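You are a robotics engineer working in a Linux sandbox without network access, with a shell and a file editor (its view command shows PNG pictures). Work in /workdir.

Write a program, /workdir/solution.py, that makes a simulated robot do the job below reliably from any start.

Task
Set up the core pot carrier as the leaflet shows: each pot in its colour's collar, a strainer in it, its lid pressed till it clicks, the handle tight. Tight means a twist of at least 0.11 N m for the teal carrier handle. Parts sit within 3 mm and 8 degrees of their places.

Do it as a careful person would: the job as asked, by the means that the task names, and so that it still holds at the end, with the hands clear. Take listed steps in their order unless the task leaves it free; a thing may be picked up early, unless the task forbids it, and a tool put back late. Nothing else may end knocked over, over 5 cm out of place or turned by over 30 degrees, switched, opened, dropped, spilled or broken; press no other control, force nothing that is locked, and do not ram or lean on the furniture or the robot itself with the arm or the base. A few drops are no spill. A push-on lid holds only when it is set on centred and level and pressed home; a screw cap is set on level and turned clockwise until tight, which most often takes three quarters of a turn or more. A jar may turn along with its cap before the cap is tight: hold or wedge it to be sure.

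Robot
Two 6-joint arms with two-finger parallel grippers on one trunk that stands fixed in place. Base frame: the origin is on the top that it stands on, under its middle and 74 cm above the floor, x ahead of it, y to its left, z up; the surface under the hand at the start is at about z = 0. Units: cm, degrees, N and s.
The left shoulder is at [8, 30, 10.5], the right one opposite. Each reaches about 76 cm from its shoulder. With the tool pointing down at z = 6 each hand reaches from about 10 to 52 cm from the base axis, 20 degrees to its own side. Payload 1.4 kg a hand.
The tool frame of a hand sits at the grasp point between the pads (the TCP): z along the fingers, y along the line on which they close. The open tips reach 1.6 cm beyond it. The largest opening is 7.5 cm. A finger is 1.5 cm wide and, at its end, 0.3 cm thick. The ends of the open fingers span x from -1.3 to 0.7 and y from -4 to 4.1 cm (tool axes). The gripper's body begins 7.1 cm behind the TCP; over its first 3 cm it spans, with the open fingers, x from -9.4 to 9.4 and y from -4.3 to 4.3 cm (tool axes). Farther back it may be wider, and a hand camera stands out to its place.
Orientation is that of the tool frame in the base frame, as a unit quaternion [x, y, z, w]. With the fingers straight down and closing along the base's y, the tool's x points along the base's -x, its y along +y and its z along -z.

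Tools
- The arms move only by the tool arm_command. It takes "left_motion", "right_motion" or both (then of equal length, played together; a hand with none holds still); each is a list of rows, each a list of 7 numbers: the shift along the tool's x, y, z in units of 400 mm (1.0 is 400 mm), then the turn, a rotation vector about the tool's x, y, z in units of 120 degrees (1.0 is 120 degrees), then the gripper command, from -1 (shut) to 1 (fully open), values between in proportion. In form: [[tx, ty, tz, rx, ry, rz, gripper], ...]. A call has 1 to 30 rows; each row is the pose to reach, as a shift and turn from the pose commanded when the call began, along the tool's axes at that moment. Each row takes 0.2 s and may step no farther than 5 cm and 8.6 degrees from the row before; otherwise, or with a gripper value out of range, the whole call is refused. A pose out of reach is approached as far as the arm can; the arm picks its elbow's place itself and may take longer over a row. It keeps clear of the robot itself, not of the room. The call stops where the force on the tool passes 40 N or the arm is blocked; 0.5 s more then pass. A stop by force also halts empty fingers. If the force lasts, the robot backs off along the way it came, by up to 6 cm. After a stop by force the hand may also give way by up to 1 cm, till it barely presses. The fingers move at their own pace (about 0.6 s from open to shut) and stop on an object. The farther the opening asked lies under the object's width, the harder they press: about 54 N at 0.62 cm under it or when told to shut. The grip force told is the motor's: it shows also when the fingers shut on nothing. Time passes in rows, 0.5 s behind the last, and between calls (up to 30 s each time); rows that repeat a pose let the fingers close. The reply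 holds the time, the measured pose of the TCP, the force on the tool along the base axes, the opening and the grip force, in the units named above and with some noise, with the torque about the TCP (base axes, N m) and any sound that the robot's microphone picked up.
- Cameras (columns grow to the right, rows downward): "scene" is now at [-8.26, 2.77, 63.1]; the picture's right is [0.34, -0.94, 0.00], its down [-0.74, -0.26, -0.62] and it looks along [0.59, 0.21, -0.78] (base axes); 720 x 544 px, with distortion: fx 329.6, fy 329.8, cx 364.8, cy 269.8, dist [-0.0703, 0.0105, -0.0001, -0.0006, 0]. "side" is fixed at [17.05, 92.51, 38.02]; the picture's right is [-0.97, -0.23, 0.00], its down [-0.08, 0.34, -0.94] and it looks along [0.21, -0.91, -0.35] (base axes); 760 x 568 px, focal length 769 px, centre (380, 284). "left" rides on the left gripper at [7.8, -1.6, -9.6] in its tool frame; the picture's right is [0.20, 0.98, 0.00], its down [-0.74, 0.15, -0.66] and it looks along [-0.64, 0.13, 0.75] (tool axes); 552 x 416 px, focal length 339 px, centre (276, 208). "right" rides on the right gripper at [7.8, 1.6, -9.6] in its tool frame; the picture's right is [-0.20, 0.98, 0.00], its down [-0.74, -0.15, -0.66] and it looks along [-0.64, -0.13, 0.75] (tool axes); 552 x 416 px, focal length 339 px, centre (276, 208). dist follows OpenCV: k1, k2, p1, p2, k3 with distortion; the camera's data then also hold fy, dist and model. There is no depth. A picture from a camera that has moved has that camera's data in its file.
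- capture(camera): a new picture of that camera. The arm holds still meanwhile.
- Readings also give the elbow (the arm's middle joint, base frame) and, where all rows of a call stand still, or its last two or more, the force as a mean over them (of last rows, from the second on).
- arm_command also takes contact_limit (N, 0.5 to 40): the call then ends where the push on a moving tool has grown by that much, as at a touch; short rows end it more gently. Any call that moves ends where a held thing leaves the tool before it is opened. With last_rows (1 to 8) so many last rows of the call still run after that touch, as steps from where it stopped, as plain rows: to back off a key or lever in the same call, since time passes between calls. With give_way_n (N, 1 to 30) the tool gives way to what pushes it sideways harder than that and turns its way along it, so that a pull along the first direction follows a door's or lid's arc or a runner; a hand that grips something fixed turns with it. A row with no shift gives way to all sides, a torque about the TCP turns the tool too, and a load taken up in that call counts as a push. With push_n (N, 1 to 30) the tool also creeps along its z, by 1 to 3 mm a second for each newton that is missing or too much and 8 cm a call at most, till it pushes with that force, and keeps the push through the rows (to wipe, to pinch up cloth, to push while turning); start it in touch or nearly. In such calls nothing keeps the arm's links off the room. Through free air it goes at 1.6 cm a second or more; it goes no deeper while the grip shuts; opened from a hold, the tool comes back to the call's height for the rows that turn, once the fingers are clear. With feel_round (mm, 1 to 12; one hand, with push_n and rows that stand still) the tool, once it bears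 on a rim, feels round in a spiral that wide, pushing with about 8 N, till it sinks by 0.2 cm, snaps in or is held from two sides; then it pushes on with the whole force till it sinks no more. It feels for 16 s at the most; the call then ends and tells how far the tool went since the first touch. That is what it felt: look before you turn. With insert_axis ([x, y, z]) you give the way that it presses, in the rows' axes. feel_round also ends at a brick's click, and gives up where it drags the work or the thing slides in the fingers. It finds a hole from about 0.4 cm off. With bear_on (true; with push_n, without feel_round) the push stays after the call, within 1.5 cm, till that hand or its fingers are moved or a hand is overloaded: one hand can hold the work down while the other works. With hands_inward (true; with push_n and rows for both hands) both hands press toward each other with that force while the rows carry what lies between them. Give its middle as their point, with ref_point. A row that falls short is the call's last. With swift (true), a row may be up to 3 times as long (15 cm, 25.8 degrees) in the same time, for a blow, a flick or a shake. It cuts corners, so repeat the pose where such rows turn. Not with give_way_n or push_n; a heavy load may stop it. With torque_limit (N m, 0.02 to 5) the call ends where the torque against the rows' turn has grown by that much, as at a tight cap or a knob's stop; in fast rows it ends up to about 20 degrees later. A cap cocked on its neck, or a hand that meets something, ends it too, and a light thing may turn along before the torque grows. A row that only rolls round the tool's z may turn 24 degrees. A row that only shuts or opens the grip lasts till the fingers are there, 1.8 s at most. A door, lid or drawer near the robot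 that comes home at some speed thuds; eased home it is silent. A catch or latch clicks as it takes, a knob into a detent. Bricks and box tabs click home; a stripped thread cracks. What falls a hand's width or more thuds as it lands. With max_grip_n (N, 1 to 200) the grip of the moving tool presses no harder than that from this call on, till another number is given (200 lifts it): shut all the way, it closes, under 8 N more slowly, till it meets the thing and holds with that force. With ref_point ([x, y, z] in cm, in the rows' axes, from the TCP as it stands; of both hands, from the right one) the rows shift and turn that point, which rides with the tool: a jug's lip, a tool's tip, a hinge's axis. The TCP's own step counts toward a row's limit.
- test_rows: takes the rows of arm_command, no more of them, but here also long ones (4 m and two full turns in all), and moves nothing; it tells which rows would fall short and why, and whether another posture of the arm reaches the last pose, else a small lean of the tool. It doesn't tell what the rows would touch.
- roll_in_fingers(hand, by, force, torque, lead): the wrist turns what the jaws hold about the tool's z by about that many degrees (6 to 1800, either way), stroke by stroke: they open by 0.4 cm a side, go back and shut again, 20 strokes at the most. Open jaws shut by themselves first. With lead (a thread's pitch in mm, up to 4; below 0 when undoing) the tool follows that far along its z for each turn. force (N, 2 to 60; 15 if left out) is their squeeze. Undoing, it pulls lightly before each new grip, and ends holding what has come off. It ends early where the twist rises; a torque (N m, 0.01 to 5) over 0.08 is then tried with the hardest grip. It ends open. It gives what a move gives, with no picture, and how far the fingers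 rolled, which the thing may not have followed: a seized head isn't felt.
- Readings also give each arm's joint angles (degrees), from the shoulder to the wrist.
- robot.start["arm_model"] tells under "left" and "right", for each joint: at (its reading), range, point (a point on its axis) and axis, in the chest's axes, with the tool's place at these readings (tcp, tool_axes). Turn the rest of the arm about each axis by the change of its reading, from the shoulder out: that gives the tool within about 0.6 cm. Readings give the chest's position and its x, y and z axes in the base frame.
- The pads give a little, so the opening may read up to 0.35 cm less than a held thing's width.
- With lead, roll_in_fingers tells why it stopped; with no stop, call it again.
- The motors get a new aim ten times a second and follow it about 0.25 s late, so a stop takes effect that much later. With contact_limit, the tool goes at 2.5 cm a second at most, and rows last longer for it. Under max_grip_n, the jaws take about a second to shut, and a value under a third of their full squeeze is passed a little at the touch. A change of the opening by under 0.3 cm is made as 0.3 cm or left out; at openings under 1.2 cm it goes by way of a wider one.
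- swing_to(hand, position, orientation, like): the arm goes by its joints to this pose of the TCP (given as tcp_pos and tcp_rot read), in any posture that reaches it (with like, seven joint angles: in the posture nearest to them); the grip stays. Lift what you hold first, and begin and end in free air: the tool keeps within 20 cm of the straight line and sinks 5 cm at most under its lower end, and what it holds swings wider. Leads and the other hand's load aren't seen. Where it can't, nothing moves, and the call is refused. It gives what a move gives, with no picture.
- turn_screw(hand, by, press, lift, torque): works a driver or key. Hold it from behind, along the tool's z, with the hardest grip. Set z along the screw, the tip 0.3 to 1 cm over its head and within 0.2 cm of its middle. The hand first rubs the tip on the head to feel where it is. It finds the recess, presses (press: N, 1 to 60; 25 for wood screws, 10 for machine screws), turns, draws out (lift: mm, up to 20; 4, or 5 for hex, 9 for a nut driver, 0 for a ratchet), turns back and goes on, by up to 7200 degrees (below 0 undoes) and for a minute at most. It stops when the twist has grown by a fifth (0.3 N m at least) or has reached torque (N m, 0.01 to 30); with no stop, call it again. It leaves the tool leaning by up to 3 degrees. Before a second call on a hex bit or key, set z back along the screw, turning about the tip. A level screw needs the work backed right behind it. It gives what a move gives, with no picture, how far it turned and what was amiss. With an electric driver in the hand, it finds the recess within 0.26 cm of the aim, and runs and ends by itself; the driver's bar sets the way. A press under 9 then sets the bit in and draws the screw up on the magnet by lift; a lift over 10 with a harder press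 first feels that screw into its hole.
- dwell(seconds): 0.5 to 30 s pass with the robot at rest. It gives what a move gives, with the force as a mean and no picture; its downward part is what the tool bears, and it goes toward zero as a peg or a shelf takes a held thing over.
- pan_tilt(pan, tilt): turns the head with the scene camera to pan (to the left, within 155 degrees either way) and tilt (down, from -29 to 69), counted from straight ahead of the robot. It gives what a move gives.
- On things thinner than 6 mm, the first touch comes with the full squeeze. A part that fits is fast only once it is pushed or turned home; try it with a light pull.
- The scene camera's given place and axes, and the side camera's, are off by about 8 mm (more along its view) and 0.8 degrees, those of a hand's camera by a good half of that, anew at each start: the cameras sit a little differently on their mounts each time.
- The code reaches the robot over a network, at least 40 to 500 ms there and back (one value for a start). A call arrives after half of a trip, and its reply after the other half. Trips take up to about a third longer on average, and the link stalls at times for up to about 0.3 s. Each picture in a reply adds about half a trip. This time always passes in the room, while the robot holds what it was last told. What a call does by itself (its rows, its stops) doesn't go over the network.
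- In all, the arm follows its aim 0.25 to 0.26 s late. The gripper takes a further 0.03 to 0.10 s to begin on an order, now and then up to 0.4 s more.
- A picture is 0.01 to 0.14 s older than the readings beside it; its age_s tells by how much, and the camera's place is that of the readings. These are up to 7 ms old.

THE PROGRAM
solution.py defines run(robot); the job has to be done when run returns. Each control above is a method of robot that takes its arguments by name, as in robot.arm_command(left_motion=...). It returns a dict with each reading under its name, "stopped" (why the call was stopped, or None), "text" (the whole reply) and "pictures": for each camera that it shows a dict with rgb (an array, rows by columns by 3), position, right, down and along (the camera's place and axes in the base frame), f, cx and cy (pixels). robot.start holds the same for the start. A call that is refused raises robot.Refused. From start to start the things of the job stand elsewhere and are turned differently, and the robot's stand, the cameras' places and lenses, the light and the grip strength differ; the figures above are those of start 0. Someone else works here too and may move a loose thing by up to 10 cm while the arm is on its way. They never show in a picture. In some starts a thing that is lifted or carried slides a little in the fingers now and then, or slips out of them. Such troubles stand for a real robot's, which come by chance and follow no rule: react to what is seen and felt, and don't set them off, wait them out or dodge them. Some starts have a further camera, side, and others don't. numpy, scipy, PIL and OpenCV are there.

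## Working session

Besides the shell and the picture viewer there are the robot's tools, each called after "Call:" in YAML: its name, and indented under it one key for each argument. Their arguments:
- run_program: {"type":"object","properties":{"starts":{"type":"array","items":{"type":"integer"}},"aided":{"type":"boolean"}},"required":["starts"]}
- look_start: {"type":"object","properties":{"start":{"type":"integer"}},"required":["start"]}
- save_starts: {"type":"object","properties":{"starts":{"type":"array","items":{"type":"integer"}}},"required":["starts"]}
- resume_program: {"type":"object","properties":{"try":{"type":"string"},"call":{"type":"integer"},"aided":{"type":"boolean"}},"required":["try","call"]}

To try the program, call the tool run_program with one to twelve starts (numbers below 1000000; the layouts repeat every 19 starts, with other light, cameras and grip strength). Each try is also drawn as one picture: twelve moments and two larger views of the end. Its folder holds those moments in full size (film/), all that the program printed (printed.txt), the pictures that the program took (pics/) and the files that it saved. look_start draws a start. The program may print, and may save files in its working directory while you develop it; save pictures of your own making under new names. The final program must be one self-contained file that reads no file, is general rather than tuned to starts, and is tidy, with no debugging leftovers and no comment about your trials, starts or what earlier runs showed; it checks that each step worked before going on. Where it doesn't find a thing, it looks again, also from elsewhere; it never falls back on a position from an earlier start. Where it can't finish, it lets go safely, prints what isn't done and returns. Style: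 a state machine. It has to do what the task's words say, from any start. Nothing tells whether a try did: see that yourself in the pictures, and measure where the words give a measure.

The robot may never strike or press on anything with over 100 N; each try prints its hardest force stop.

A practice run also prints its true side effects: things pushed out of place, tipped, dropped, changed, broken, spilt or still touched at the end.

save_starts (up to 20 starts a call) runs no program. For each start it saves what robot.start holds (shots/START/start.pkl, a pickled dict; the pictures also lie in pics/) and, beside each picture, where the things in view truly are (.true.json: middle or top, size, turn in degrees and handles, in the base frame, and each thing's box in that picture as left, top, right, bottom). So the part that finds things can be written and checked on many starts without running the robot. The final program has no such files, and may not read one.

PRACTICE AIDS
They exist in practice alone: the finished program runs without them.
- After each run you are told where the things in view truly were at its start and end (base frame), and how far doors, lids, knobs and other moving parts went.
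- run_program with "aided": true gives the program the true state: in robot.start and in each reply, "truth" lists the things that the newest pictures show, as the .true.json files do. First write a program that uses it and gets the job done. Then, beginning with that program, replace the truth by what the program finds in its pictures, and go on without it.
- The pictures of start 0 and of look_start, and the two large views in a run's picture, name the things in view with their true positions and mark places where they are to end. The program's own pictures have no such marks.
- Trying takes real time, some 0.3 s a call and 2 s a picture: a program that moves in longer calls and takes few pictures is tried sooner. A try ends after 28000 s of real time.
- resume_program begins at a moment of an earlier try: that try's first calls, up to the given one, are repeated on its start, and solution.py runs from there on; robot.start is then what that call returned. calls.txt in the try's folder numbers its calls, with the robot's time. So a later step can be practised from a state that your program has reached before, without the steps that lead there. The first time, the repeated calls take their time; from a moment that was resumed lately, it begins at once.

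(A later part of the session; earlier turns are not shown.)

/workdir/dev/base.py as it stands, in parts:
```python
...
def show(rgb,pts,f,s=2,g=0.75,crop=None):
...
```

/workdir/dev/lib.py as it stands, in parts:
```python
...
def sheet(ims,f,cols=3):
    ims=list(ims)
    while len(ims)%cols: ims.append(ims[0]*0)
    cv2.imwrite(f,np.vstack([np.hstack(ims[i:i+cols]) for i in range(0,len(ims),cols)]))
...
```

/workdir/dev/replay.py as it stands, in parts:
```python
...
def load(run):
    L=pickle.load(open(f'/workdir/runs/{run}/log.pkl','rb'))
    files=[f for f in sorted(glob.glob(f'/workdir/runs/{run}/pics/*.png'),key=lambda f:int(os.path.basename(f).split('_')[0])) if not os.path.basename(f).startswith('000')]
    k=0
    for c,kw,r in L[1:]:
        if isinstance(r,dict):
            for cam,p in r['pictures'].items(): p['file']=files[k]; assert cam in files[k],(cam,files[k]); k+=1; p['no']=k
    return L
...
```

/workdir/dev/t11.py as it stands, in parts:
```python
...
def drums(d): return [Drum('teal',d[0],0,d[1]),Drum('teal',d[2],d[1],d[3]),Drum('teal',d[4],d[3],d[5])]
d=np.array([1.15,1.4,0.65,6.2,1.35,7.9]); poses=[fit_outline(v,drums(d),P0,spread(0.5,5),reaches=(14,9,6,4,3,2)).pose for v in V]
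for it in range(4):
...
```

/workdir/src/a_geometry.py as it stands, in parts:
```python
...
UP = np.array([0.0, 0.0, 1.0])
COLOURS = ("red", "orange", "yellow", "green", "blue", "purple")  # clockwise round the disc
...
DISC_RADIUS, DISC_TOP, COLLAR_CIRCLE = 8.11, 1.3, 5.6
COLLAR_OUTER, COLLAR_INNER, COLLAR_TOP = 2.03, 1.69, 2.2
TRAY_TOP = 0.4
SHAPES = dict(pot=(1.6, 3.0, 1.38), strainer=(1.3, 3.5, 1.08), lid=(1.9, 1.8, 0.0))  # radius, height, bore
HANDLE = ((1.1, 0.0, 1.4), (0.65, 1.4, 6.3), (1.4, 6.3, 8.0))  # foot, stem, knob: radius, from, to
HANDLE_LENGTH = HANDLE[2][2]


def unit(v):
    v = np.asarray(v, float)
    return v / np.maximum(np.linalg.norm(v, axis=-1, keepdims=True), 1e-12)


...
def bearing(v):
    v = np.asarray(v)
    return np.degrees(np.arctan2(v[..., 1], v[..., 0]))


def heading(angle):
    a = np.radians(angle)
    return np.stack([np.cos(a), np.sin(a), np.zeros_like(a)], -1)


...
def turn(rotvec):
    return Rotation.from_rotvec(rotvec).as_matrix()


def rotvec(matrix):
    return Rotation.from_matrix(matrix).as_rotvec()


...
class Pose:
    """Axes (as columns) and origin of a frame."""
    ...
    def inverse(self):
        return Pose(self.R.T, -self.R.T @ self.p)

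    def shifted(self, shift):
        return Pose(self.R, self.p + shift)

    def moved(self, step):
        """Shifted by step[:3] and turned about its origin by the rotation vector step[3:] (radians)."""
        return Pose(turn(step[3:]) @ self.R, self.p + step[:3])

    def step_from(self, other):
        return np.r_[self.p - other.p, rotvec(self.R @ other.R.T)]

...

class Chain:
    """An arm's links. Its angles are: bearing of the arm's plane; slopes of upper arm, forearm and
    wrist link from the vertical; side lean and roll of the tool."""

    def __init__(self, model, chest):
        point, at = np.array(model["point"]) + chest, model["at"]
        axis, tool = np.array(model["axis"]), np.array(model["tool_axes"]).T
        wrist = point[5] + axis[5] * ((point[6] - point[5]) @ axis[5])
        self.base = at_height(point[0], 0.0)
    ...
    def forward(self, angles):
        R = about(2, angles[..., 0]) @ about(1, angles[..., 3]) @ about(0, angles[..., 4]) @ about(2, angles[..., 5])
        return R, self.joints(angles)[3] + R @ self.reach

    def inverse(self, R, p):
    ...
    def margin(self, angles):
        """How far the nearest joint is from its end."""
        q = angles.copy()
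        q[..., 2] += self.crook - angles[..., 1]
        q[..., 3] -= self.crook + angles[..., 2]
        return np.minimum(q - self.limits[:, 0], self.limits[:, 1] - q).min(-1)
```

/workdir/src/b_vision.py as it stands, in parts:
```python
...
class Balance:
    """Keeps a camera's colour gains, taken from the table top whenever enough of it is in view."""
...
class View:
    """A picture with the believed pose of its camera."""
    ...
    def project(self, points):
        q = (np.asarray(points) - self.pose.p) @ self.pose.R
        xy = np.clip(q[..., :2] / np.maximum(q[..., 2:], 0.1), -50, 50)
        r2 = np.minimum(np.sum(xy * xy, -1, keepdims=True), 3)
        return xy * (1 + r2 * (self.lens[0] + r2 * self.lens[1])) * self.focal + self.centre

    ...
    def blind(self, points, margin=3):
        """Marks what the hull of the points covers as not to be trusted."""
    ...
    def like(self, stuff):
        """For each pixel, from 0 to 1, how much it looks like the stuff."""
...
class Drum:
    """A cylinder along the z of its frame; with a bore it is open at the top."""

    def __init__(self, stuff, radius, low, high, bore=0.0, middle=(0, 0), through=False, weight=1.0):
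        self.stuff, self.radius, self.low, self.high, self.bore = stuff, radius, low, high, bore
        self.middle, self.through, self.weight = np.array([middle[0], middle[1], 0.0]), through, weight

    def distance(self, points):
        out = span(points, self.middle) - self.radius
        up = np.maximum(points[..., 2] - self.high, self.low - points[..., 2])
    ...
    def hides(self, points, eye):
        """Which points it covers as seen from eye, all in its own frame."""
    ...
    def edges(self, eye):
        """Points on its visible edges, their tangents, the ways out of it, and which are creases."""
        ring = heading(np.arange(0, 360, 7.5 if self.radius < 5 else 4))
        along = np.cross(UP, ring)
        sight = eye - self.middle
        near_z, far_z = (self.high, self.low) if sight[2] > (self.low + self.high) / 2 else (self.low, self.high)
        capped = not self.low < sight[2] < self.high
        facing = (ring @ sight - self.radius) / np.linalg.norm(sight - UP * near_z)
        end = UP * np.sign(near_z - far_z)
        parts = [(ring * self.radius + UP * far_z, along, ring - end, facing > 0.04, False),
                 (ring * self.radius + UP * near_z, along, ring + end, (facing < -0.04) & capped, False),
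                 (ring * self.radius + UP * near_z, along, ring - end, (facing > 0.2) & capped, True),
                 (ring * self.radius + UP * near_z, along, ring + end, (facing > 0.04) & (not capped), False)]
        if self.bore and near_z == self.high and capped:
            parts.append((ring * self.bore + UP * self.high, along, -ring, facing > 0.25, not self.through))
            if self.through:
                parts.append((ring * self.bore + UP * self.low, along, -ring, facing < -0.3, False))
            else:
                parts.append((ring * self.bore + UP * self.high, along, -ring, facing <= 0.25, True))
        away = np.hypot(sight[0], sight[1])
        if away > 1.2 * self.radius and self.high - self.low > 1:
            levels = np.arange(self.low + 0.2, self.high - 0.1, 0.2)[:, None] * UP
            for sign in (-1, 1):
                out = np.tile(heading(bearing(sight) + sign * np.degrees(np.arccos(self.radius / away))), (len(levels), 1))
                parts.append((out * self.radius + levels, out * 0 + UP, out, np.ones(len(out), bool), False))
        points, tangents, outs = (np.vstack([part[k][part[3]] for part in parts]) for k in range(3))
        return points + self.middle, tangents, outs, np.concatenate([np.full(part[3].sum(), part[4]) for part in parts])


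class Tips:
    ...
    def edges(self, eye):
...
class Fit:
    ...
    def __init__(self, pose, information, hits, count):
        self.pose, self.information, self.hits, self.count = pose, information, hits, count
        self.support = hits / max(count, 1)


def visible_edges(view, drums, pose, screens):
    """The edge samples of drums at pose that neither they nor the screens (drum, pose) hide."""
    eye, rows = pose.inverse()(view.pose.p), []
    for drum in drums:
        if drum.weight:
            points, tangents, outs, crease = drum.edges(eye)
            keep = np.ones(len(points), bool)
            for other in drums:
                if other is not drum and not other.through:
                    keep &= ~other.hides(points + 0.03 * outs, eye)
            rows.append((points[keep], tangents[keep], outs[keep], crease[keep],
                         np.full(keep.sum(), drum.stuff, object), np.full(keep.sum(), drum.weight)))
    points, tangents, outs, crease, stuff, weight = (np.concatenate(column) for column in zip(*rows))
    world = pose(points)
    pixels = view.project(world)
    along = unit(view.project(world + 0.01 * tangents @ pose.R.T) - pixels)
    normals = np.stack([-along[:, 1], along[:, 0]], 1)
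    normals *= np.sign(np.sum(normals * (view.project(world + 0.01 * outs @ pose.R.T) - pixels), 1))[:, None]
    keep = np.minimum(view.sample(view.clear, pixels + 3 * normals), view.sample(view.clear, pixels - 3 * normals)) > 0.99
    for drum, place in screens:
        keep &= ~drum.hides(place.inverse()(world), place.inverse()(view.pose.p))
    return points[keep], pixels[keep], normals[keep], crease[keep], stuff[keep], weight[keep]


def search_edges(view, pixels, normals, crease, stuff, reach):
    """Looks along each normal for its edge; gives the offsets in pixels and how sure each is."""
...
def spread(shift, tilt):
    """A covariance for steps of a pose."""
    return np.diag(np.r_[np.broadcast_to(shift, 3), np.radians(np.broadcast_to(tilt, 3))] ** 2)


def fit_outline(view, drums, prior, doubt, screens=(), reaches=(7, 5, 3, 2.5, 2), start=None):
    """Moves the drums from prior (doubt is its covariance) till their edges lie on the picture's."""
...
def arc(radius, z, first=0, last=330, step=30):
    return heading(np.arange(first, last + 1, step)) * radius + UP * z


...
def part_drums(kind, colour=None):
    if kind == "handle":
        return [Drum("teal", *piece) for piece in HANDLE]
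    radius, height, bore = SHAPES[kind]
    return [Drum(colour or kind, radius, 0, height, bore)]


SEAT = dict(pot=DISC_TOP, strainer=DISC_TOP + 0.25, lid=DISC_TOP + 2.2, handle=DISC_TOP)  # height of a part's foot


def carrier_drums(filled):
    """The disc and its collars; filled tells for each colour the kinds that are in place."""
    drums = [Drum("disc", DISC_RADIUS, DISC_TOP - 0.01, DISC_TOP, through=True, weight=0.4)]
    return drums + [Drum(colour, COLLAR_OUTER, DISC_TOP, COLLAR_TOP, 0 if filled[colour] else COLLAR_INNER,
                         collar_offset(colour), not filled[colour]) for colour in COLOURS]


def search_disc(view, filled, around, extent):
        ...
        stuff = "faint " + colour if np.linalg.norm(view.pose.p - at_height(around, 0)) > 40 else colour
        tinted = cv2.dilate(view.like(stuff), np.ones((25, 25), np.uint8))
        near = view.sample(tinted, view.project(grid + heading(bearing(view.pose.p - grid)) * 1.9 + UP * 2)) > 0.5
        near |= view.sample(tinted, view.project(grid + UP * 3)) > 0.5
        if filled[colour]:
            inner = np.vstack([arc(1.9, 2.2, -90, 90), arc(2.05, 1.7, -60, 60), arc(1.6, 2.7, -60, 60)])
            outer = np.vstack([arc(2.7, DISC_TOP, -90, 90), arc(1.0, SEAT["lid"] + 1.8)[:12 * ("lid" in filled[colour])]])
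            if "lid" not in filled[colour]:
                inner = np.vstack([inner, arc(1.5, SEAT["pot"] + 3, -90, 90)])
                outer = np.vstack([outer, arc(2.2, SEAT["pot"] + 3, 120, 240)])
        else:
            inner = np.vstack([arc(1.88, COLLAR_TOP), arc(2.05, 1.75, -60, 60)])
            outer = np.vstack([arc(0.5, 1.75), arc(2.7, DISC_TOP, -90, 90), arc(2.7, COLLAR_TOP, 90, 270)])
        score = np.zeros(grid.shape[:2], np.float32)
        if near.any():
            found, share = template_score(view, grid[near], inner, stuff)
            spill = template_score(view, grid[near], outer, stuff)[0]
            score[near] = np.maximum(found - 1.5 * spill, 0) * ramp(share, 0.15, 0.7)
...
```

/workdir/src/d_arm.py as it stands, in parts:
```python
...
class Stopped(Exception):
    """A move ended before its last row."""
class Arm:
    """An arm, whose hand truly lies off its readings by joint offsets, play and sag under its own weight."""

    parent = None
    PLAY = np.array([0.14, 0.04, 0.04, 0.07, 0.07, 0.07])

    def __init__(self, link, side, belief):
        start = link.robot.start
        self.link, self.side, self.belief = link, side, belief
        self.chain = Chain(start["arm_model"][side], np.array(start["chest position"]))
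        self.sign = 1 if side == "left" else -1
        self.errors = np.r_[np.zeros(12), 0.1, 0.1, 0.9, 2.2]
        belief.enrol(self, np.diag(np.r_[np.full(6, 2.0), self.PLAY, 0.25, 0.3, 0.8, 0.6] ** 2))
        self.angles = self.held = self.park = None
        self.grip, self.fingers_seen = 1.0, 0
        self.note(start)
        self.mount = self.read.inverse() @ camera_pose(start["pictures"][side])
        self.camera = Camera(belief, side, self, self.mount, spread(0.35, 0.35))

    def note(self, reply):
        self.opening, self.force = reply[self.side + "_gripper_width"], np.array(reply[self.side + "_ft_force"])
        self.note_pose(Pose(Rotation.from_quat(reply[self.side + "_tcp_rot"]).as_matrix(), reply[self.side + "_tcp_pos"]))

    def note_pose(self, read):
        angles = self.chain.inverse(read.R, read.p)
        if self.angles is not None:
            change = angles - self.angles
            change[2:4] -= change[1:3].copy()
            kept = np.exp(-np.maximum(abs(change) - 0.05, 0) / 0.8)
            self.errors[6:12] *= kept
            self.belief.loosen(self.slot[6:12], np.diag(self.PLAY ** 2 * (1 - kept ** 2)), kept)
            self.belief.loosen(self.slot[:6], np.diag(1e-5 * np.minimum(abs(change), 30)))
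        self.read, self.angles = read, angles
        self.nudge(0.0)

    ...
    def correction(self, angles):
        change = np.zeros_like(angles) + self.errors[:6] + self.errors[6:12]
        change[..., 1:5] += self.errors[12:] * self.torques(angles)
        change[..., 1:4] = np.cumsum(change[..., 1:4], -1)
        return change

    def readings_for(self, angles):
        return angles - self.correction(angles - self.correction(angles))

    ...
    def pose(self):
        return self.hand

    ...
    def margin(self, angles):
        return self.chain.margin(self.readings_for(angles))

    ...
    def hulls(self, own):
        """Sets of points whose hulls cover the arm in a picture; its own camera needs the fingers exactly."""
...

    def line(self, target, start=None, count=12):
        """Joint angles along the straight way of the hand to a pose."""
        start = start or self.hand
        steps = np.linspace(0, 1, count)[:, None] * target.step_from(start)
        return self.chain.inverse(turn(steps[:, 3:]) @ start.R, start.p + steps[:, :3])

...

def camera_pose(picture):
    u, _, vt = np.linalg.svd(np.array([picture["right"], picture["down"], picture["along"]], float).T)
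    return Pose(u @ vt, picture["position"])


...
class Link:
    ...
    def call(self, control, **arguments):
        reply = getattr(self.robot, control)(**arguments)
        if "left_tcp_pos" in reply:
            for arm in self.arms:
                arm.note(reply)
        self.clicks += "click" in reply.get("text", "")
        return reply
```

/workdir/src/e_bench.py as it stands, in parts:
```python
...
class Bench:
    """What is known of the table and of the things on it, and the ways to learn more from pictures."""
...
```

View /workdir/tmp/a.png

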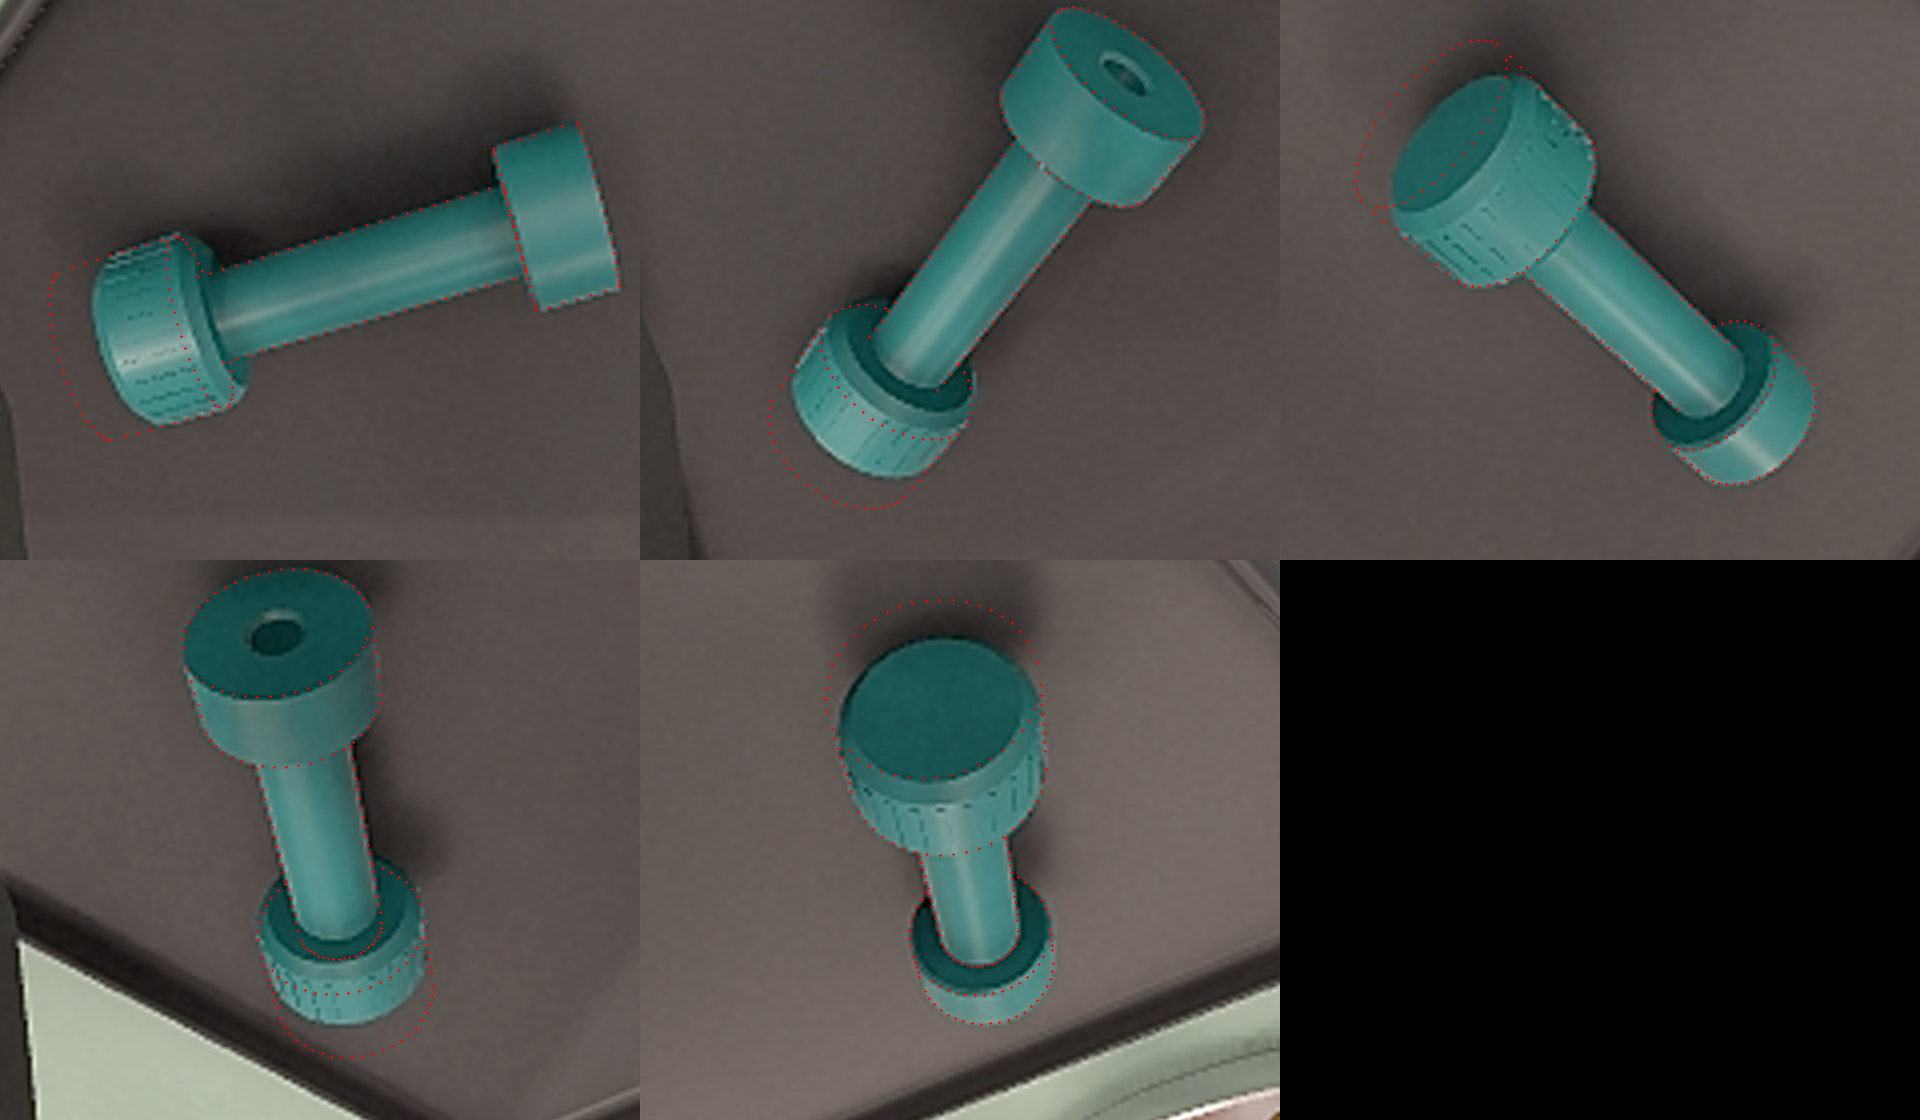

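```bash
cd /workdir && sed -i 's/d=np.array(\[1.15,1.4,0.65,6.2,1.35,7.9\])/d=np.array([1.19,1.2,0.65,5.9,1.31,7.1])/' dev/t11.py && python dev/t11.py
```

```text
[1.185 1.171 0.651 5.853 1.319 7.034] [ 27.99  -36.481   1.617] [-0.556 -0.831  0.027] 43.09662544819693
[1.185 1.17  0.651 5.857 1.32  7.03 ] [ 27.992 -36.48    1.616] [-0.557 -0.83   0.028] 41.864395172079405
[1.184 1.17  0.651 5.861 1.321 7.029] [ 27.99  -36.48    1.616] [-0.557 -0.83   0.028] 42.45242432729067
[1.185 1.169 0.652 5.87  1.321 7.028] [ 27.991 -36.48    1.615] [-0.557 -0.83   0.028] 42.2836652149941
0.81 188
0.76 186
0.76 185
0.69 200
0.8 185
```

View /workdir/tmp/a.png

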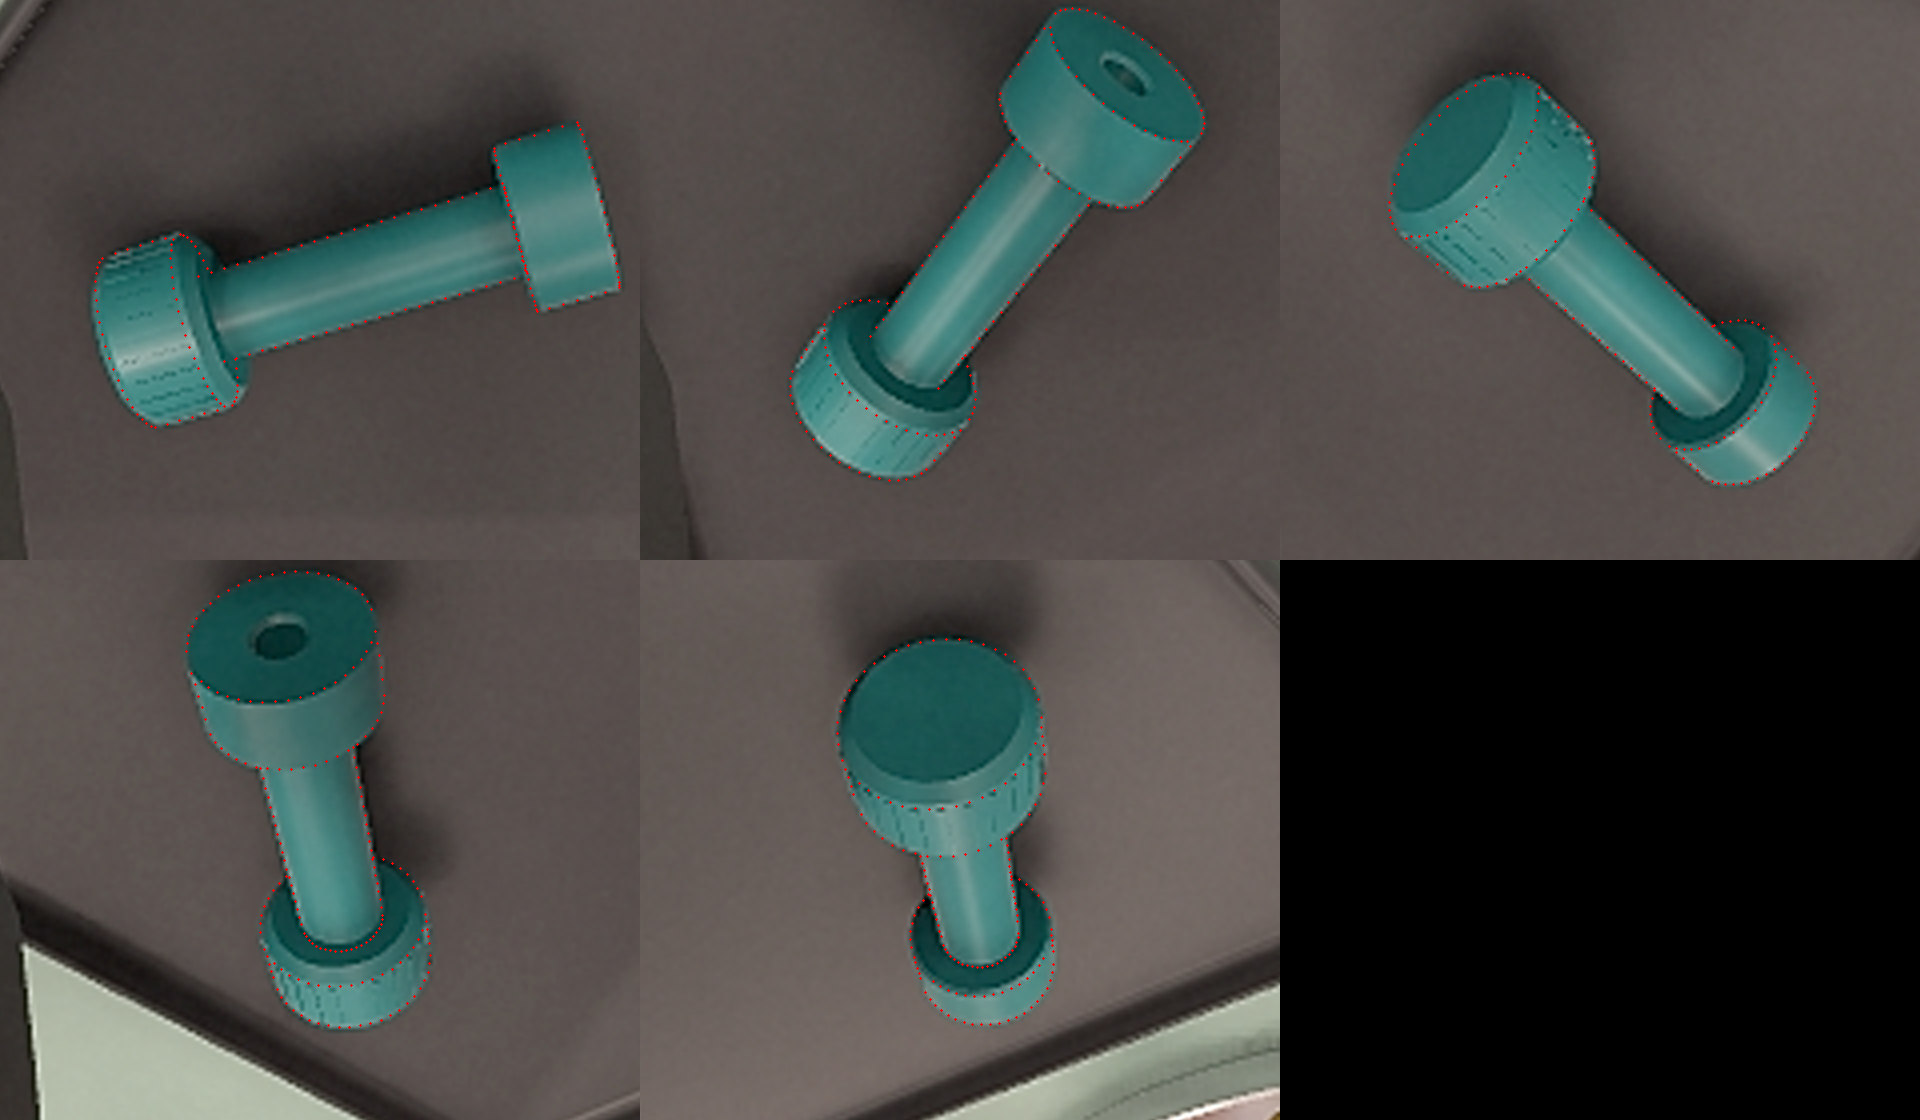

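```bash
cd /workdir && cat > dev/t12.py <<'EOF'
import sys; sys.path.insert(0,'/workdir/dev')
from lib import *
from scipy.optimize import least_squares
def snaps(run):
    S=pickle.load(open(f'/workdir/runs/{run}/snap.pkl','rb')); st=pickle.load(open(f'/workdir/runs/{run}/log.pkl','rb'))[0][2]
    class Rb: start=st
    B=Bench(Rb)
    for s in S:
        if s['name']=='scene': continue
        for a,(true,op,ang) in zip(B.arms,s['arms']): a.true,a.opening,a.angles=true,op,ang; a.hand=Pose(*a.chain.forward(true))
        arm=B.arms[s['name']=='right']
        class C: balance=Balance(); pose=staticmethod(lambda:Pose(*s['cam']))
        C.balance.gains=s['gains']; rgb=cv2.imread(s['pic']['file'])[...,::-1]
        v=View(dict(s['pic'],rgb=rgb),C); v.raw=rgb; v.no=s['pic']['no']
        for a in B.arms:
            for h in a.hulls(a is arm): v.blind(h)
        yield v,[(k,c,b,w,Pose(*P)) for k,c,b,w,P in s['things']]
if __name__=='__main__':
  for run in ('008_start1','008_start0'):
    obs={k:[] for k in SHAPES}
    for v,T in snaps(run):
        for k,c,b,w,P in T:
            if k in SHAPES and w=='loose' and np.linalg.norm(P.p-v.pose.p)<24:
                D=part_drums(k,c); scr=[(part_drums(k2,c2)[0],P2) for k2,c2,_,_,P2 in T if P2 is not P and k2 in SHAPES]
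                f=fit_outline(v,D,P,spread((.1,.1,.3),1),scr,(4,3,2))
                if f.support>0.55 and f.count>50:
                    pts,px,n,cr,stf,wt=visible_edges(v,D,f.pose,scr); off,sure=search_edges(v,px,n,cr,stf,2)
                    obs[k].append((v,P,pts,px+off[:,None]*n,n,sure,cr))
    for k,O in obs.items():
        O=O[::max(1,len(O)//25)]; r,h,b=SHAPES[k]
        def res(x):
            out=[]
            for i,(v,P,pts,t,n,s,cr) in enumerate(O):
                rad=np.hypot(pts[:,0],pts[:,1]); top=pts[:,2]>h-1e-6; bore=rad<r-0.01
                R=np.where(bore,x[2],np.where(top,np.where(cr,x[3],x[4]),x[0])); q=unit(pts*(1,1,0))*R[:,None]+UP*(pts[:,2]/h*x[1])[:,None]
                out.append(s*np.sum((v.project(P(q)+np.r_[x[5+2*i:7+2*i],0])-t)*n,1))
            return np.concatenate(out+[(x[2:3]-b)*1e-2])
        s=least_squares(res,np.r_[r,h,b,r,r,np.zeros(2*len(O))],loss='soft_l1',f_scale=0.4); print(run,k,len(O),'r,h,bore,crease r,top r',s.x[:5],'rms',np.median(abs(s.fun)).round(2))
EOF
python dev/t12.py
```

```text
008_start1 pot 21 r,h,bore,crease r,top r [1.611 2.917 1.401 1.604 1.633] rms 0.23
008_start1 strainer 37 r,h,bore,crease r,top r [1.292 3.387 1.069 1.279 1.308] rms 0.21
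008_start1 lid 20 r,h,bore,crease r,top r [ 1.909  1.706 -0.     1.915  1.887] rms 0.22
008_start0 pot 28 r,h,bore,crease r,top r [1.62  2.949 1.407 1.63  1.644] rms 0.3
008_start0 strainer 32 r,h,bore,crease r,top r [1.297 3.419 1.054 1.297 1.323] rms 0.25
008_start0 lid 3 r,h,bore,crease r,top r [ 1.909  1.725 -0.     1.936  1.893] rms 0.15
```

```bash
cd /workdir && cat > dev/t13.py <<'EOF'
from t12 import *
bad=[]; stats={}
for run in ('008_start1','008_start0'):
    for v,T in snaps(run):
        for k,c,b,w,P in T:
            if k in SHAPES and np.linalg.norm(P.p-v.pose.p)<24:
                D=part_drums(k,c); scr=[(part_drums(k2,c2)[0],P2) for k2,c2,_,_,P2 in T if P2 is not P and k2 in SHAPES]
                dp=[t[4] for t in T if t[0]=='disc'][0]; scr+=[(d,dp) for d in carrier_drums({c:[1] for c in COLOURS})[1:]]*(w=='seated' and k=='pot')
                if w=='seated' and k=='strainer': P=P.shifted(UP*(1.78-P.p[2]))
                f=fit_outline(v,D,P,spread((.1,.1,.2),1),scr,(4,3,2))
                if f.count>25:
                    stats.setdefault((k,w),[]).append(f.support)
                    if f.support<0.5:
                        pts,px,n,cr,stf,wt=visible_edges(v,D,f.pose,scr); off,sure=search_edges(v,px,n,cr,stf,2); g=(sure>0.5)&(abs(off)<1.2)
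                        c0=np.clip(v.project(P((0,0,1.5))).astype(int),60,(492,356)); cp=(c0[0]-60,c0[1]-60,c0[0]+60,c0[1]+60)
                        a=show(np.clip(v.rgb,0,255),[px[~g],px[g]],None,2,g=1,crop=cp); cv2.putText(a,'%s %d %s %.2f'%(run[-1],v.no,w,f.support),(2,12),0,0.45,(0,255,255))
                        l=show(np.repeat(v.like(D[0].stuff)[...,None],3,2)*255,[],None,2,g=1,crop=cp); bad.append((k,w,np.hstack([a,l])))
for k,s in stats.items(): print(k,len(s),np.percentile(s,[5,25,50,75]).round(2))
pick=[]
for key in stats:
    b=[x[2] for x in bad if x[:2]==key]; pick+=b[::max(1,len(b)//3)][:3]
sheet(pick,'/workdir/tmp/a.png',4)
EOF
cd dev && python t13.py
```

```text
('pot', 'loose') 52 [0.72 0.82 0.86 0.92]
('strainer', 'loose') 82 [0.65 0.74 0.82 0.86]
('lid', 'loose') 66 [0.22 0.72 0.8  0.89]
('pot', 'held') 72 [0.51 0.63 0.68 0.73]
('pot', 'seated') 482 [0.37 0.54 0.72 0.82]
('strainer', 'held') 64 [0.29 0.7  0.75 0.79]
('strainer', 'seated') 179 [0.4  0.76 0.82 0.88]
('lid', 'held') 35 [0.22 0.64 0.89 0.94]
('lid', 'seated') 77 [0.11 0.6  0.75 0.88]
```

View /workdir/tmp/a.png

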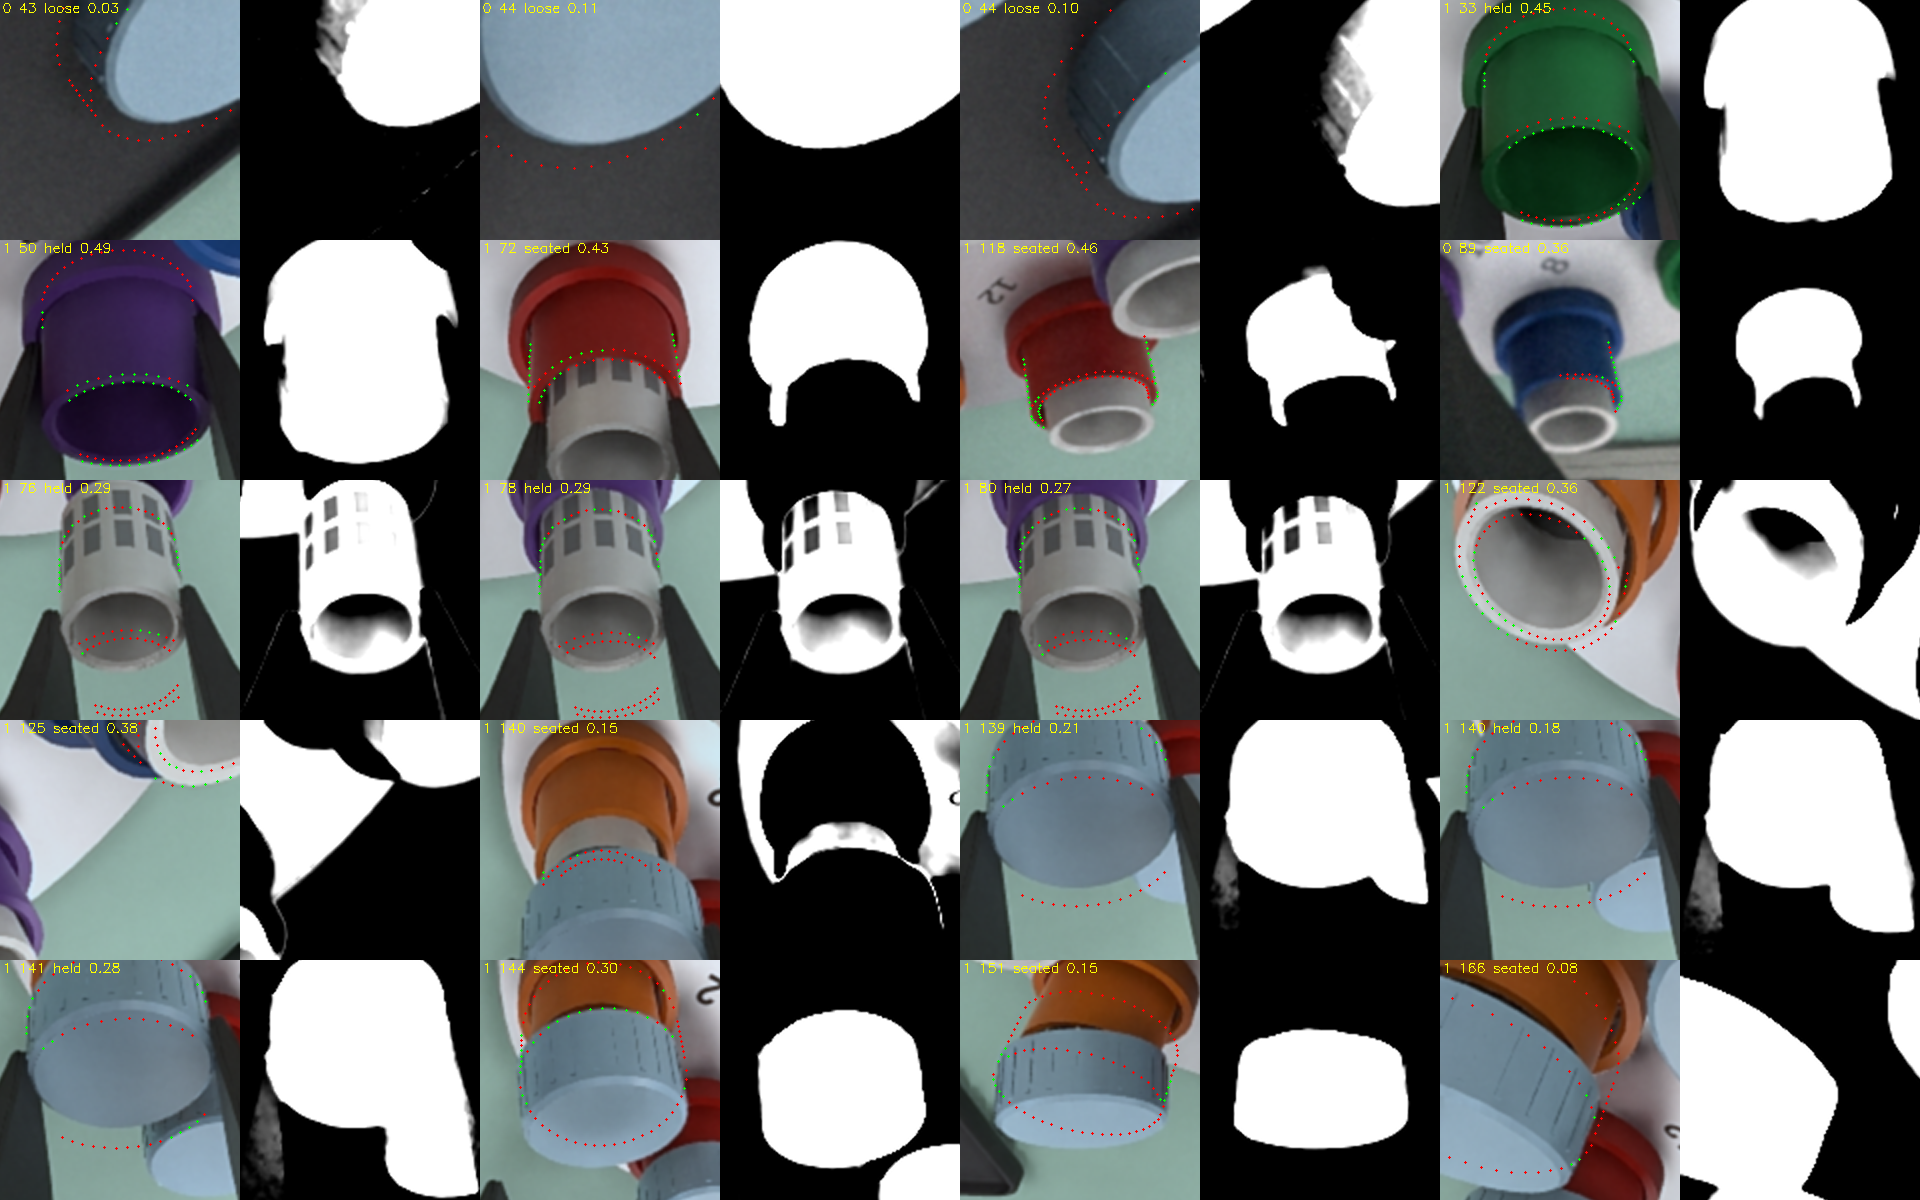

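```bash
cd /workdir && grep -h "heard" runs/008_start*/notes.txt | cut -c1-200 | head; cp -r src tmp/src_v1 && python - <<'EOF'
import re
def sub(f,a,b,n=1):
    s=open(f).read(); assert s.count(a)>=1,(f,a); open(f,'w').write(s.replace(a,b) if n==0 else s.replace(a,b,n))
A='/workdir/src/a_geometry.py'
sub(A,'''TRAY_TOP = 0.4
SHAPES = dict(pot=(1.6, 3.0, 1.38), strainer=(1.3, 3.5, 1.08), lid=(1.9, 1.8, 0.0))  # radius, height, bore
HANDLE = ((1.1, 0.0, 1.4), (0.65, 1.4, 6.3), (1.4, 6.3, 8.0))  # foot, stem, knob: radius, from, to
HANDLE_LENGTH = HANDLE[2][2]
''','''TRAY_TOP = 0.37
SHAPES = dict(pot=(1.615, 2.97, 1.4), strainer=(1.295, 3.45, 1.06), lid=(1.905, 1.74, 1.66))  # radius, height, bore
HANDLE = ((1.19, 0.0, 1.18), (0.65, 1.18, 5.7), (1.12, 5.7, 5.88), (1.32, 5.88, 7.03), (1.12, 7.03, 7.2))  # radius, from, to
SEAT = dict(pot=DISC_TOP, strainer=1.78, lid=3.72, handle=DISC_TOP)  # height of a part's foot on the carrier
POT_RIM = SEAT["pot"] + SHAPES["pot"][1]
''')
sub(A,'''class Chain:''','''def bends(angles):
    """Turns the slopes of an arm's links into the angles between them."""
    return np.concatenate([angles[..., :2], np.diff(angles[..., 1:4]), angles[..., 4:]], -1)


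def unbend(angles):
    return np.concatenate([angles[..., :1], np.cumsum(angles[..., 1:4], -1), angles[..., 4:]], -1)


class Chain:''')
sub(A,'''        q = angles.copy()
        q[..., 2] += self.crook - angles[..., 1]
        q[..., 3] -= self.crook + angles[..., 2]
''','''        q = bends(angles) + (0, 0, self.crook, -self.crook, 0, 0)
''')
B='/workdir/src/b_vision.py'
sub(B,'''SEAT = dict(pot=DISC_TOP, strainer=DISC_TOP + 0.25, lid=DISC_TOP + 2.2, handle=DISC_TOP)  # height of a part's foot


''','')
sub(B,'''    """A cylinder along the z of its frame; with a bore it is open at the top."""''','''    """A cylinder along the z of its frame; with a bore it is open at the top, or at the bottom if it is a lid."""''')
sub(B,'''        if self.bore and near_z == self.high and capped:
            parts.append((ring * self.bore + UP * self.high, along, -ring, facing > 0.25, not self.through))
            if self.through:
                parts.append((ring * self.bore + UP * self.low, along, -ring, facing < -0.3, False))
            else:
                parts.append((ring * self.bore + UP * self.high, along, -ring, facing <= 0.25, True))''','''        if self.bore and capped and near_z == (self.low if self.stuff == "lid" else self.high):
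            parts.append((ring * self.bore + UP * near_z, along, -ring, facing > 0.25, not self.through))
            if self.through:
                parts.append((ring * self.bore + UP * far_z, along, -ring, facing < -0.3, False))
            else:
                parts.append((ring * self.bore + UP * near_z, along, -ring, facing <= 0.25, True))''')
sub(B,'''        self.support = hits / max(count, 1)
''','''        self.support, self.merit, self.surprise = hits / max(count, 1), hits - 0.6 * (count - hits), 0.0
''')
sub(B,'''arc(1.5, SEAT["pot"] + 3, -90, 90)''','arc(1.5, POT_RIM, -90, 90)')
sub(B,'''arc(2.2, SEAT["pot"] + 3, 120, 240)''','arc(2.2, POT_RIM, 120, 240)')
sub(B,'''        if drum.weight:
            points, tangents, outs, crease = drum.edges(eye)
            keep = np.ones(len(points), bool)
            for other in drums:
                if other is not drum and not other.through:
                    keep &= ~other.hides(points + 0.03 * outs, eye)
            rows.append((points[keep], tangents[keep], outs[keep], crease[keep],
                         np.full(keep.sum(), drum.stuff, object), np.full(keep.sum(), drum.weight)))
''','''        points, tangents, outs, crease = drum.edges(eye)
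        keep = np.ones(len(points), bool)
        for other in drums:
            if other is not drum and not other.through:
                keep &= ~other.hides(points + 0.03 * outs, eye)
        rows.append((points[keep], tangents[keep], outs[keep], crease[keep],
                     np.full(keep.sum(), drum.stuff, object), np.full(keep.sum(), drum.weight)))
''')
D='/workdir/src/d_arm.py'
sub(D,'''    PLAY = np.array([0.14, 0.04, 0.04, 0.07, 0.07, 0.07])
''','''    PLAY = np.array([0.14, 0.04, 0.04, 0.07, 0.07, 0.07])
    DRAG = np.array([0.14, 0.30, 0.25, 0.23, 0.27, 0.21])  # how far friction keeps each joint behind its command
''')
sub(D,'''        self.angles = self.held = self.park = None
''','''        self.angles = self.held = self.park = self.pressed = None
''')
sub(D,'''        self.note(start)
''','''        self.note(start)
        self.command, self.command_known = self.read, False
''')
sub(D,'''        self.opening, self.force = reply[self.side + "_gripper_width"], np.array(reply[self.side + "_ft_force"])
''','''        self.opening = reply[self.side + "_gripper_width"]
        self.force, self.torque = np.array(reply[self.side + "_ft_force"]), np.array(reply[self.side + "_torque"])
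''')
sub(D,'''            change = angles - self.angles
            change[2:4] -= change[1:3].copy()
''','''            change = bends(angles - self.angles)
''')
sub(D,'''        change[..., 1:4] = np.cumsum(change[..., 1:4], -1)
        return change
''','''        return unbend(change)
''')
s=open(D).read(); i=s.index('    def line(self'); j=s.index('def camera_pose')
s=s[:i]+'''    def angles_for(self, pose):
        return self.chain.inverse(pose.R, pose.p)

    def tipped(self, pose, pivot):
        """The pose, with the fingers swung outward about the pivot if the wrist can't bend as far as it asks."""
        across = heading(bearing(pose.p - self.chain.base) - 90)
        R = turn(np.radians(np.arange(0, 31, 2))[:, None] * across)
        p = pivot + R @ (pose.p - pivot)
        first = np.argmax(self.margin(self.chain.inverse(R @ pose.R, p)) > 2)
        return Pose(R[first] @ pose.R, p[first])

    def aim(self):
        """Where the hand is or, while something holds it back, where it is told to be."""
        return self.hand if self.pressed is None else Pose(*self.chain.forward(self.pressed))

    def send(self, rows, **options):
        reply = self.link.call("arm_command", **{self.side + "_motion": rows}, **options)
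        if reply["stopped"] or "out of reach" in reply["text"]:
            self.command, self.command_known, self.pressed = self.read, False, None
            raise Stopped(reply["stopped"] or "out of reach")

    def pass_through(self, points, rest, **options):
        """One call through joint angles, with each joint's command led by as much as it will drag."""
        wanted, leads = self.readings_for(points), [np.zeros(6)]
        for change in bends(np.diff(np.vstack([self.angles, wanted]), axis=0)):
            leads.append(np.clip(leads[-1] + 2 * change, -self.DRAG, self.DRAG))
        R, p = self.chain.forward(wanted + unbend(np.array(leads[1:])))
        shifts, turns = (p - self.command.p) @ self.command.R, np.degrees(rotvec(self.command.R.T @ R))
        rows = np.c_[shifts / 40, turns / 120, np.full(len(points), self.grip)].tolist()
        self.send(rows + rows[-1:] * rest, **options)
        miss = self.read.step_from(Pose(*self.chain.forward(wanted[-1])))
        held_back = np.linalg.norm(miss[:3]) > 0.25 and self.force @ unit(miss[:3]) > 3
        self.command = Pose(R[-1], p[-1]).moved(miss * (0.0 if held_back else 0.25 if self.command_known else 0.8))
        self.command_known, self.pressed = True, points[-1] if held_back else None

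    def follow(self, path, pace=3.5, opening=None, rest=0, spin=6.0, **options):
        """Moves through the joint angles of path, by pace cm and spin degrees a row at most."""
        if opening is not None:
            self.grip = grip_for(opening)
        path = np.vstack([self.angles_for(self.aim()), path[1:]])
        R, p = self.chain.forward(path)
        turns = np.degrees(np.linalg.norm(rotvec(np.swapaxes(R[:-1], 1, 2) @ R[1:]), axis=1))
        effort = np.r_[0, np.cumsum(np.maximum(np.linalg.norm(np.diff(p, axis=0), axis=1) / pace, turns / spin) + 1e-6)]
        marks = np.linspace(0, effort[-1], int(np.ceil(effort[-1])) + 1)[1:]
        points = np.stack([np.interp(marks, effort, column) for column in path.T], 1)
        pieces = np.array_split(points, int(np.ceil(len(points) / 26)))
        for piece in pieces:
            self.pass_through(piece, rest if piece is pieces[-1] else 0, **options)

    def glide(self, target, pace=2.0, rest=1, **options):
        """Moves the hand along the straight line to a pose."""
        start = self.aim()
        steps = np.linspace(0, 1, 12)[:, None] * target.step_from(start)
        self.follow(self.chain.inverse(turn(steps[:, 3:]) @ start.R, start.p + steps[:, :3]), pace, rest=rest, **options)

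    def rise(self, height, pace=1.5):
        target = self.hand.shifted(height * UP)
        self.glide(self.tipped(target, target((0, 0, 1.6))), pace)

    def jaws(self, opening, **options):
        self.grip = grip_for(opening)
        self.send([[0.0] * 6 + [self.grip]] * 2, **options)


def grip_for(opening):
    return float(np.clip((opening - 3.8) / 3.75, -1, 1))


'''+s[j:]
s=s.replace('self.clicks += "click" in reply.get("text", "")','self.clicks += any(sound in reply.get("text", "") for sound in ("snap", "click"))')
open(D,'w').write(s)
EOF
python - <<'EOF'
import pickle
L=pickle.load(open('/workdir/runs/009_start1/log.pkl','rb'))
for c,kw,r in L[1:]:
    if 'snap' in r.get('text','') or r.get('stopped'): print(repr(r['text'][-420:]),[k for k in r if 'left' not in k and 'right' not in k]); break
EOF
```

```text
"force: [-0.5, -0.9, 17.4]\nright_torque: [0.0, 0.06, 0.0]\nright_gripper_width: 0.0\nright_grip_force: 38.0\nright_joint angles: [22.8, 10.2, 0.0, 105.0, 51.3, 90.6, 3.7]\nright_elbow: [12.21, -27.4, 36.5]\nright joints allow a turn about the tool's z of: [120.0, -130.0]\nchest position: [0.01, -0.0, 10.5]\nchest axes: [[1.0, 0.0, 0.0002], [0.0, 1.0, -0.0001], [-0.0002, 0.0001, 1.0]]\nhead pan, tilt: [-21.1, 56.4]\nheard: snap" ['stopped', 'text', 'time_s', 'chest position', 'chest axes', 'head pan, tilt', 'heard', 'truth', 'pictures']
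```

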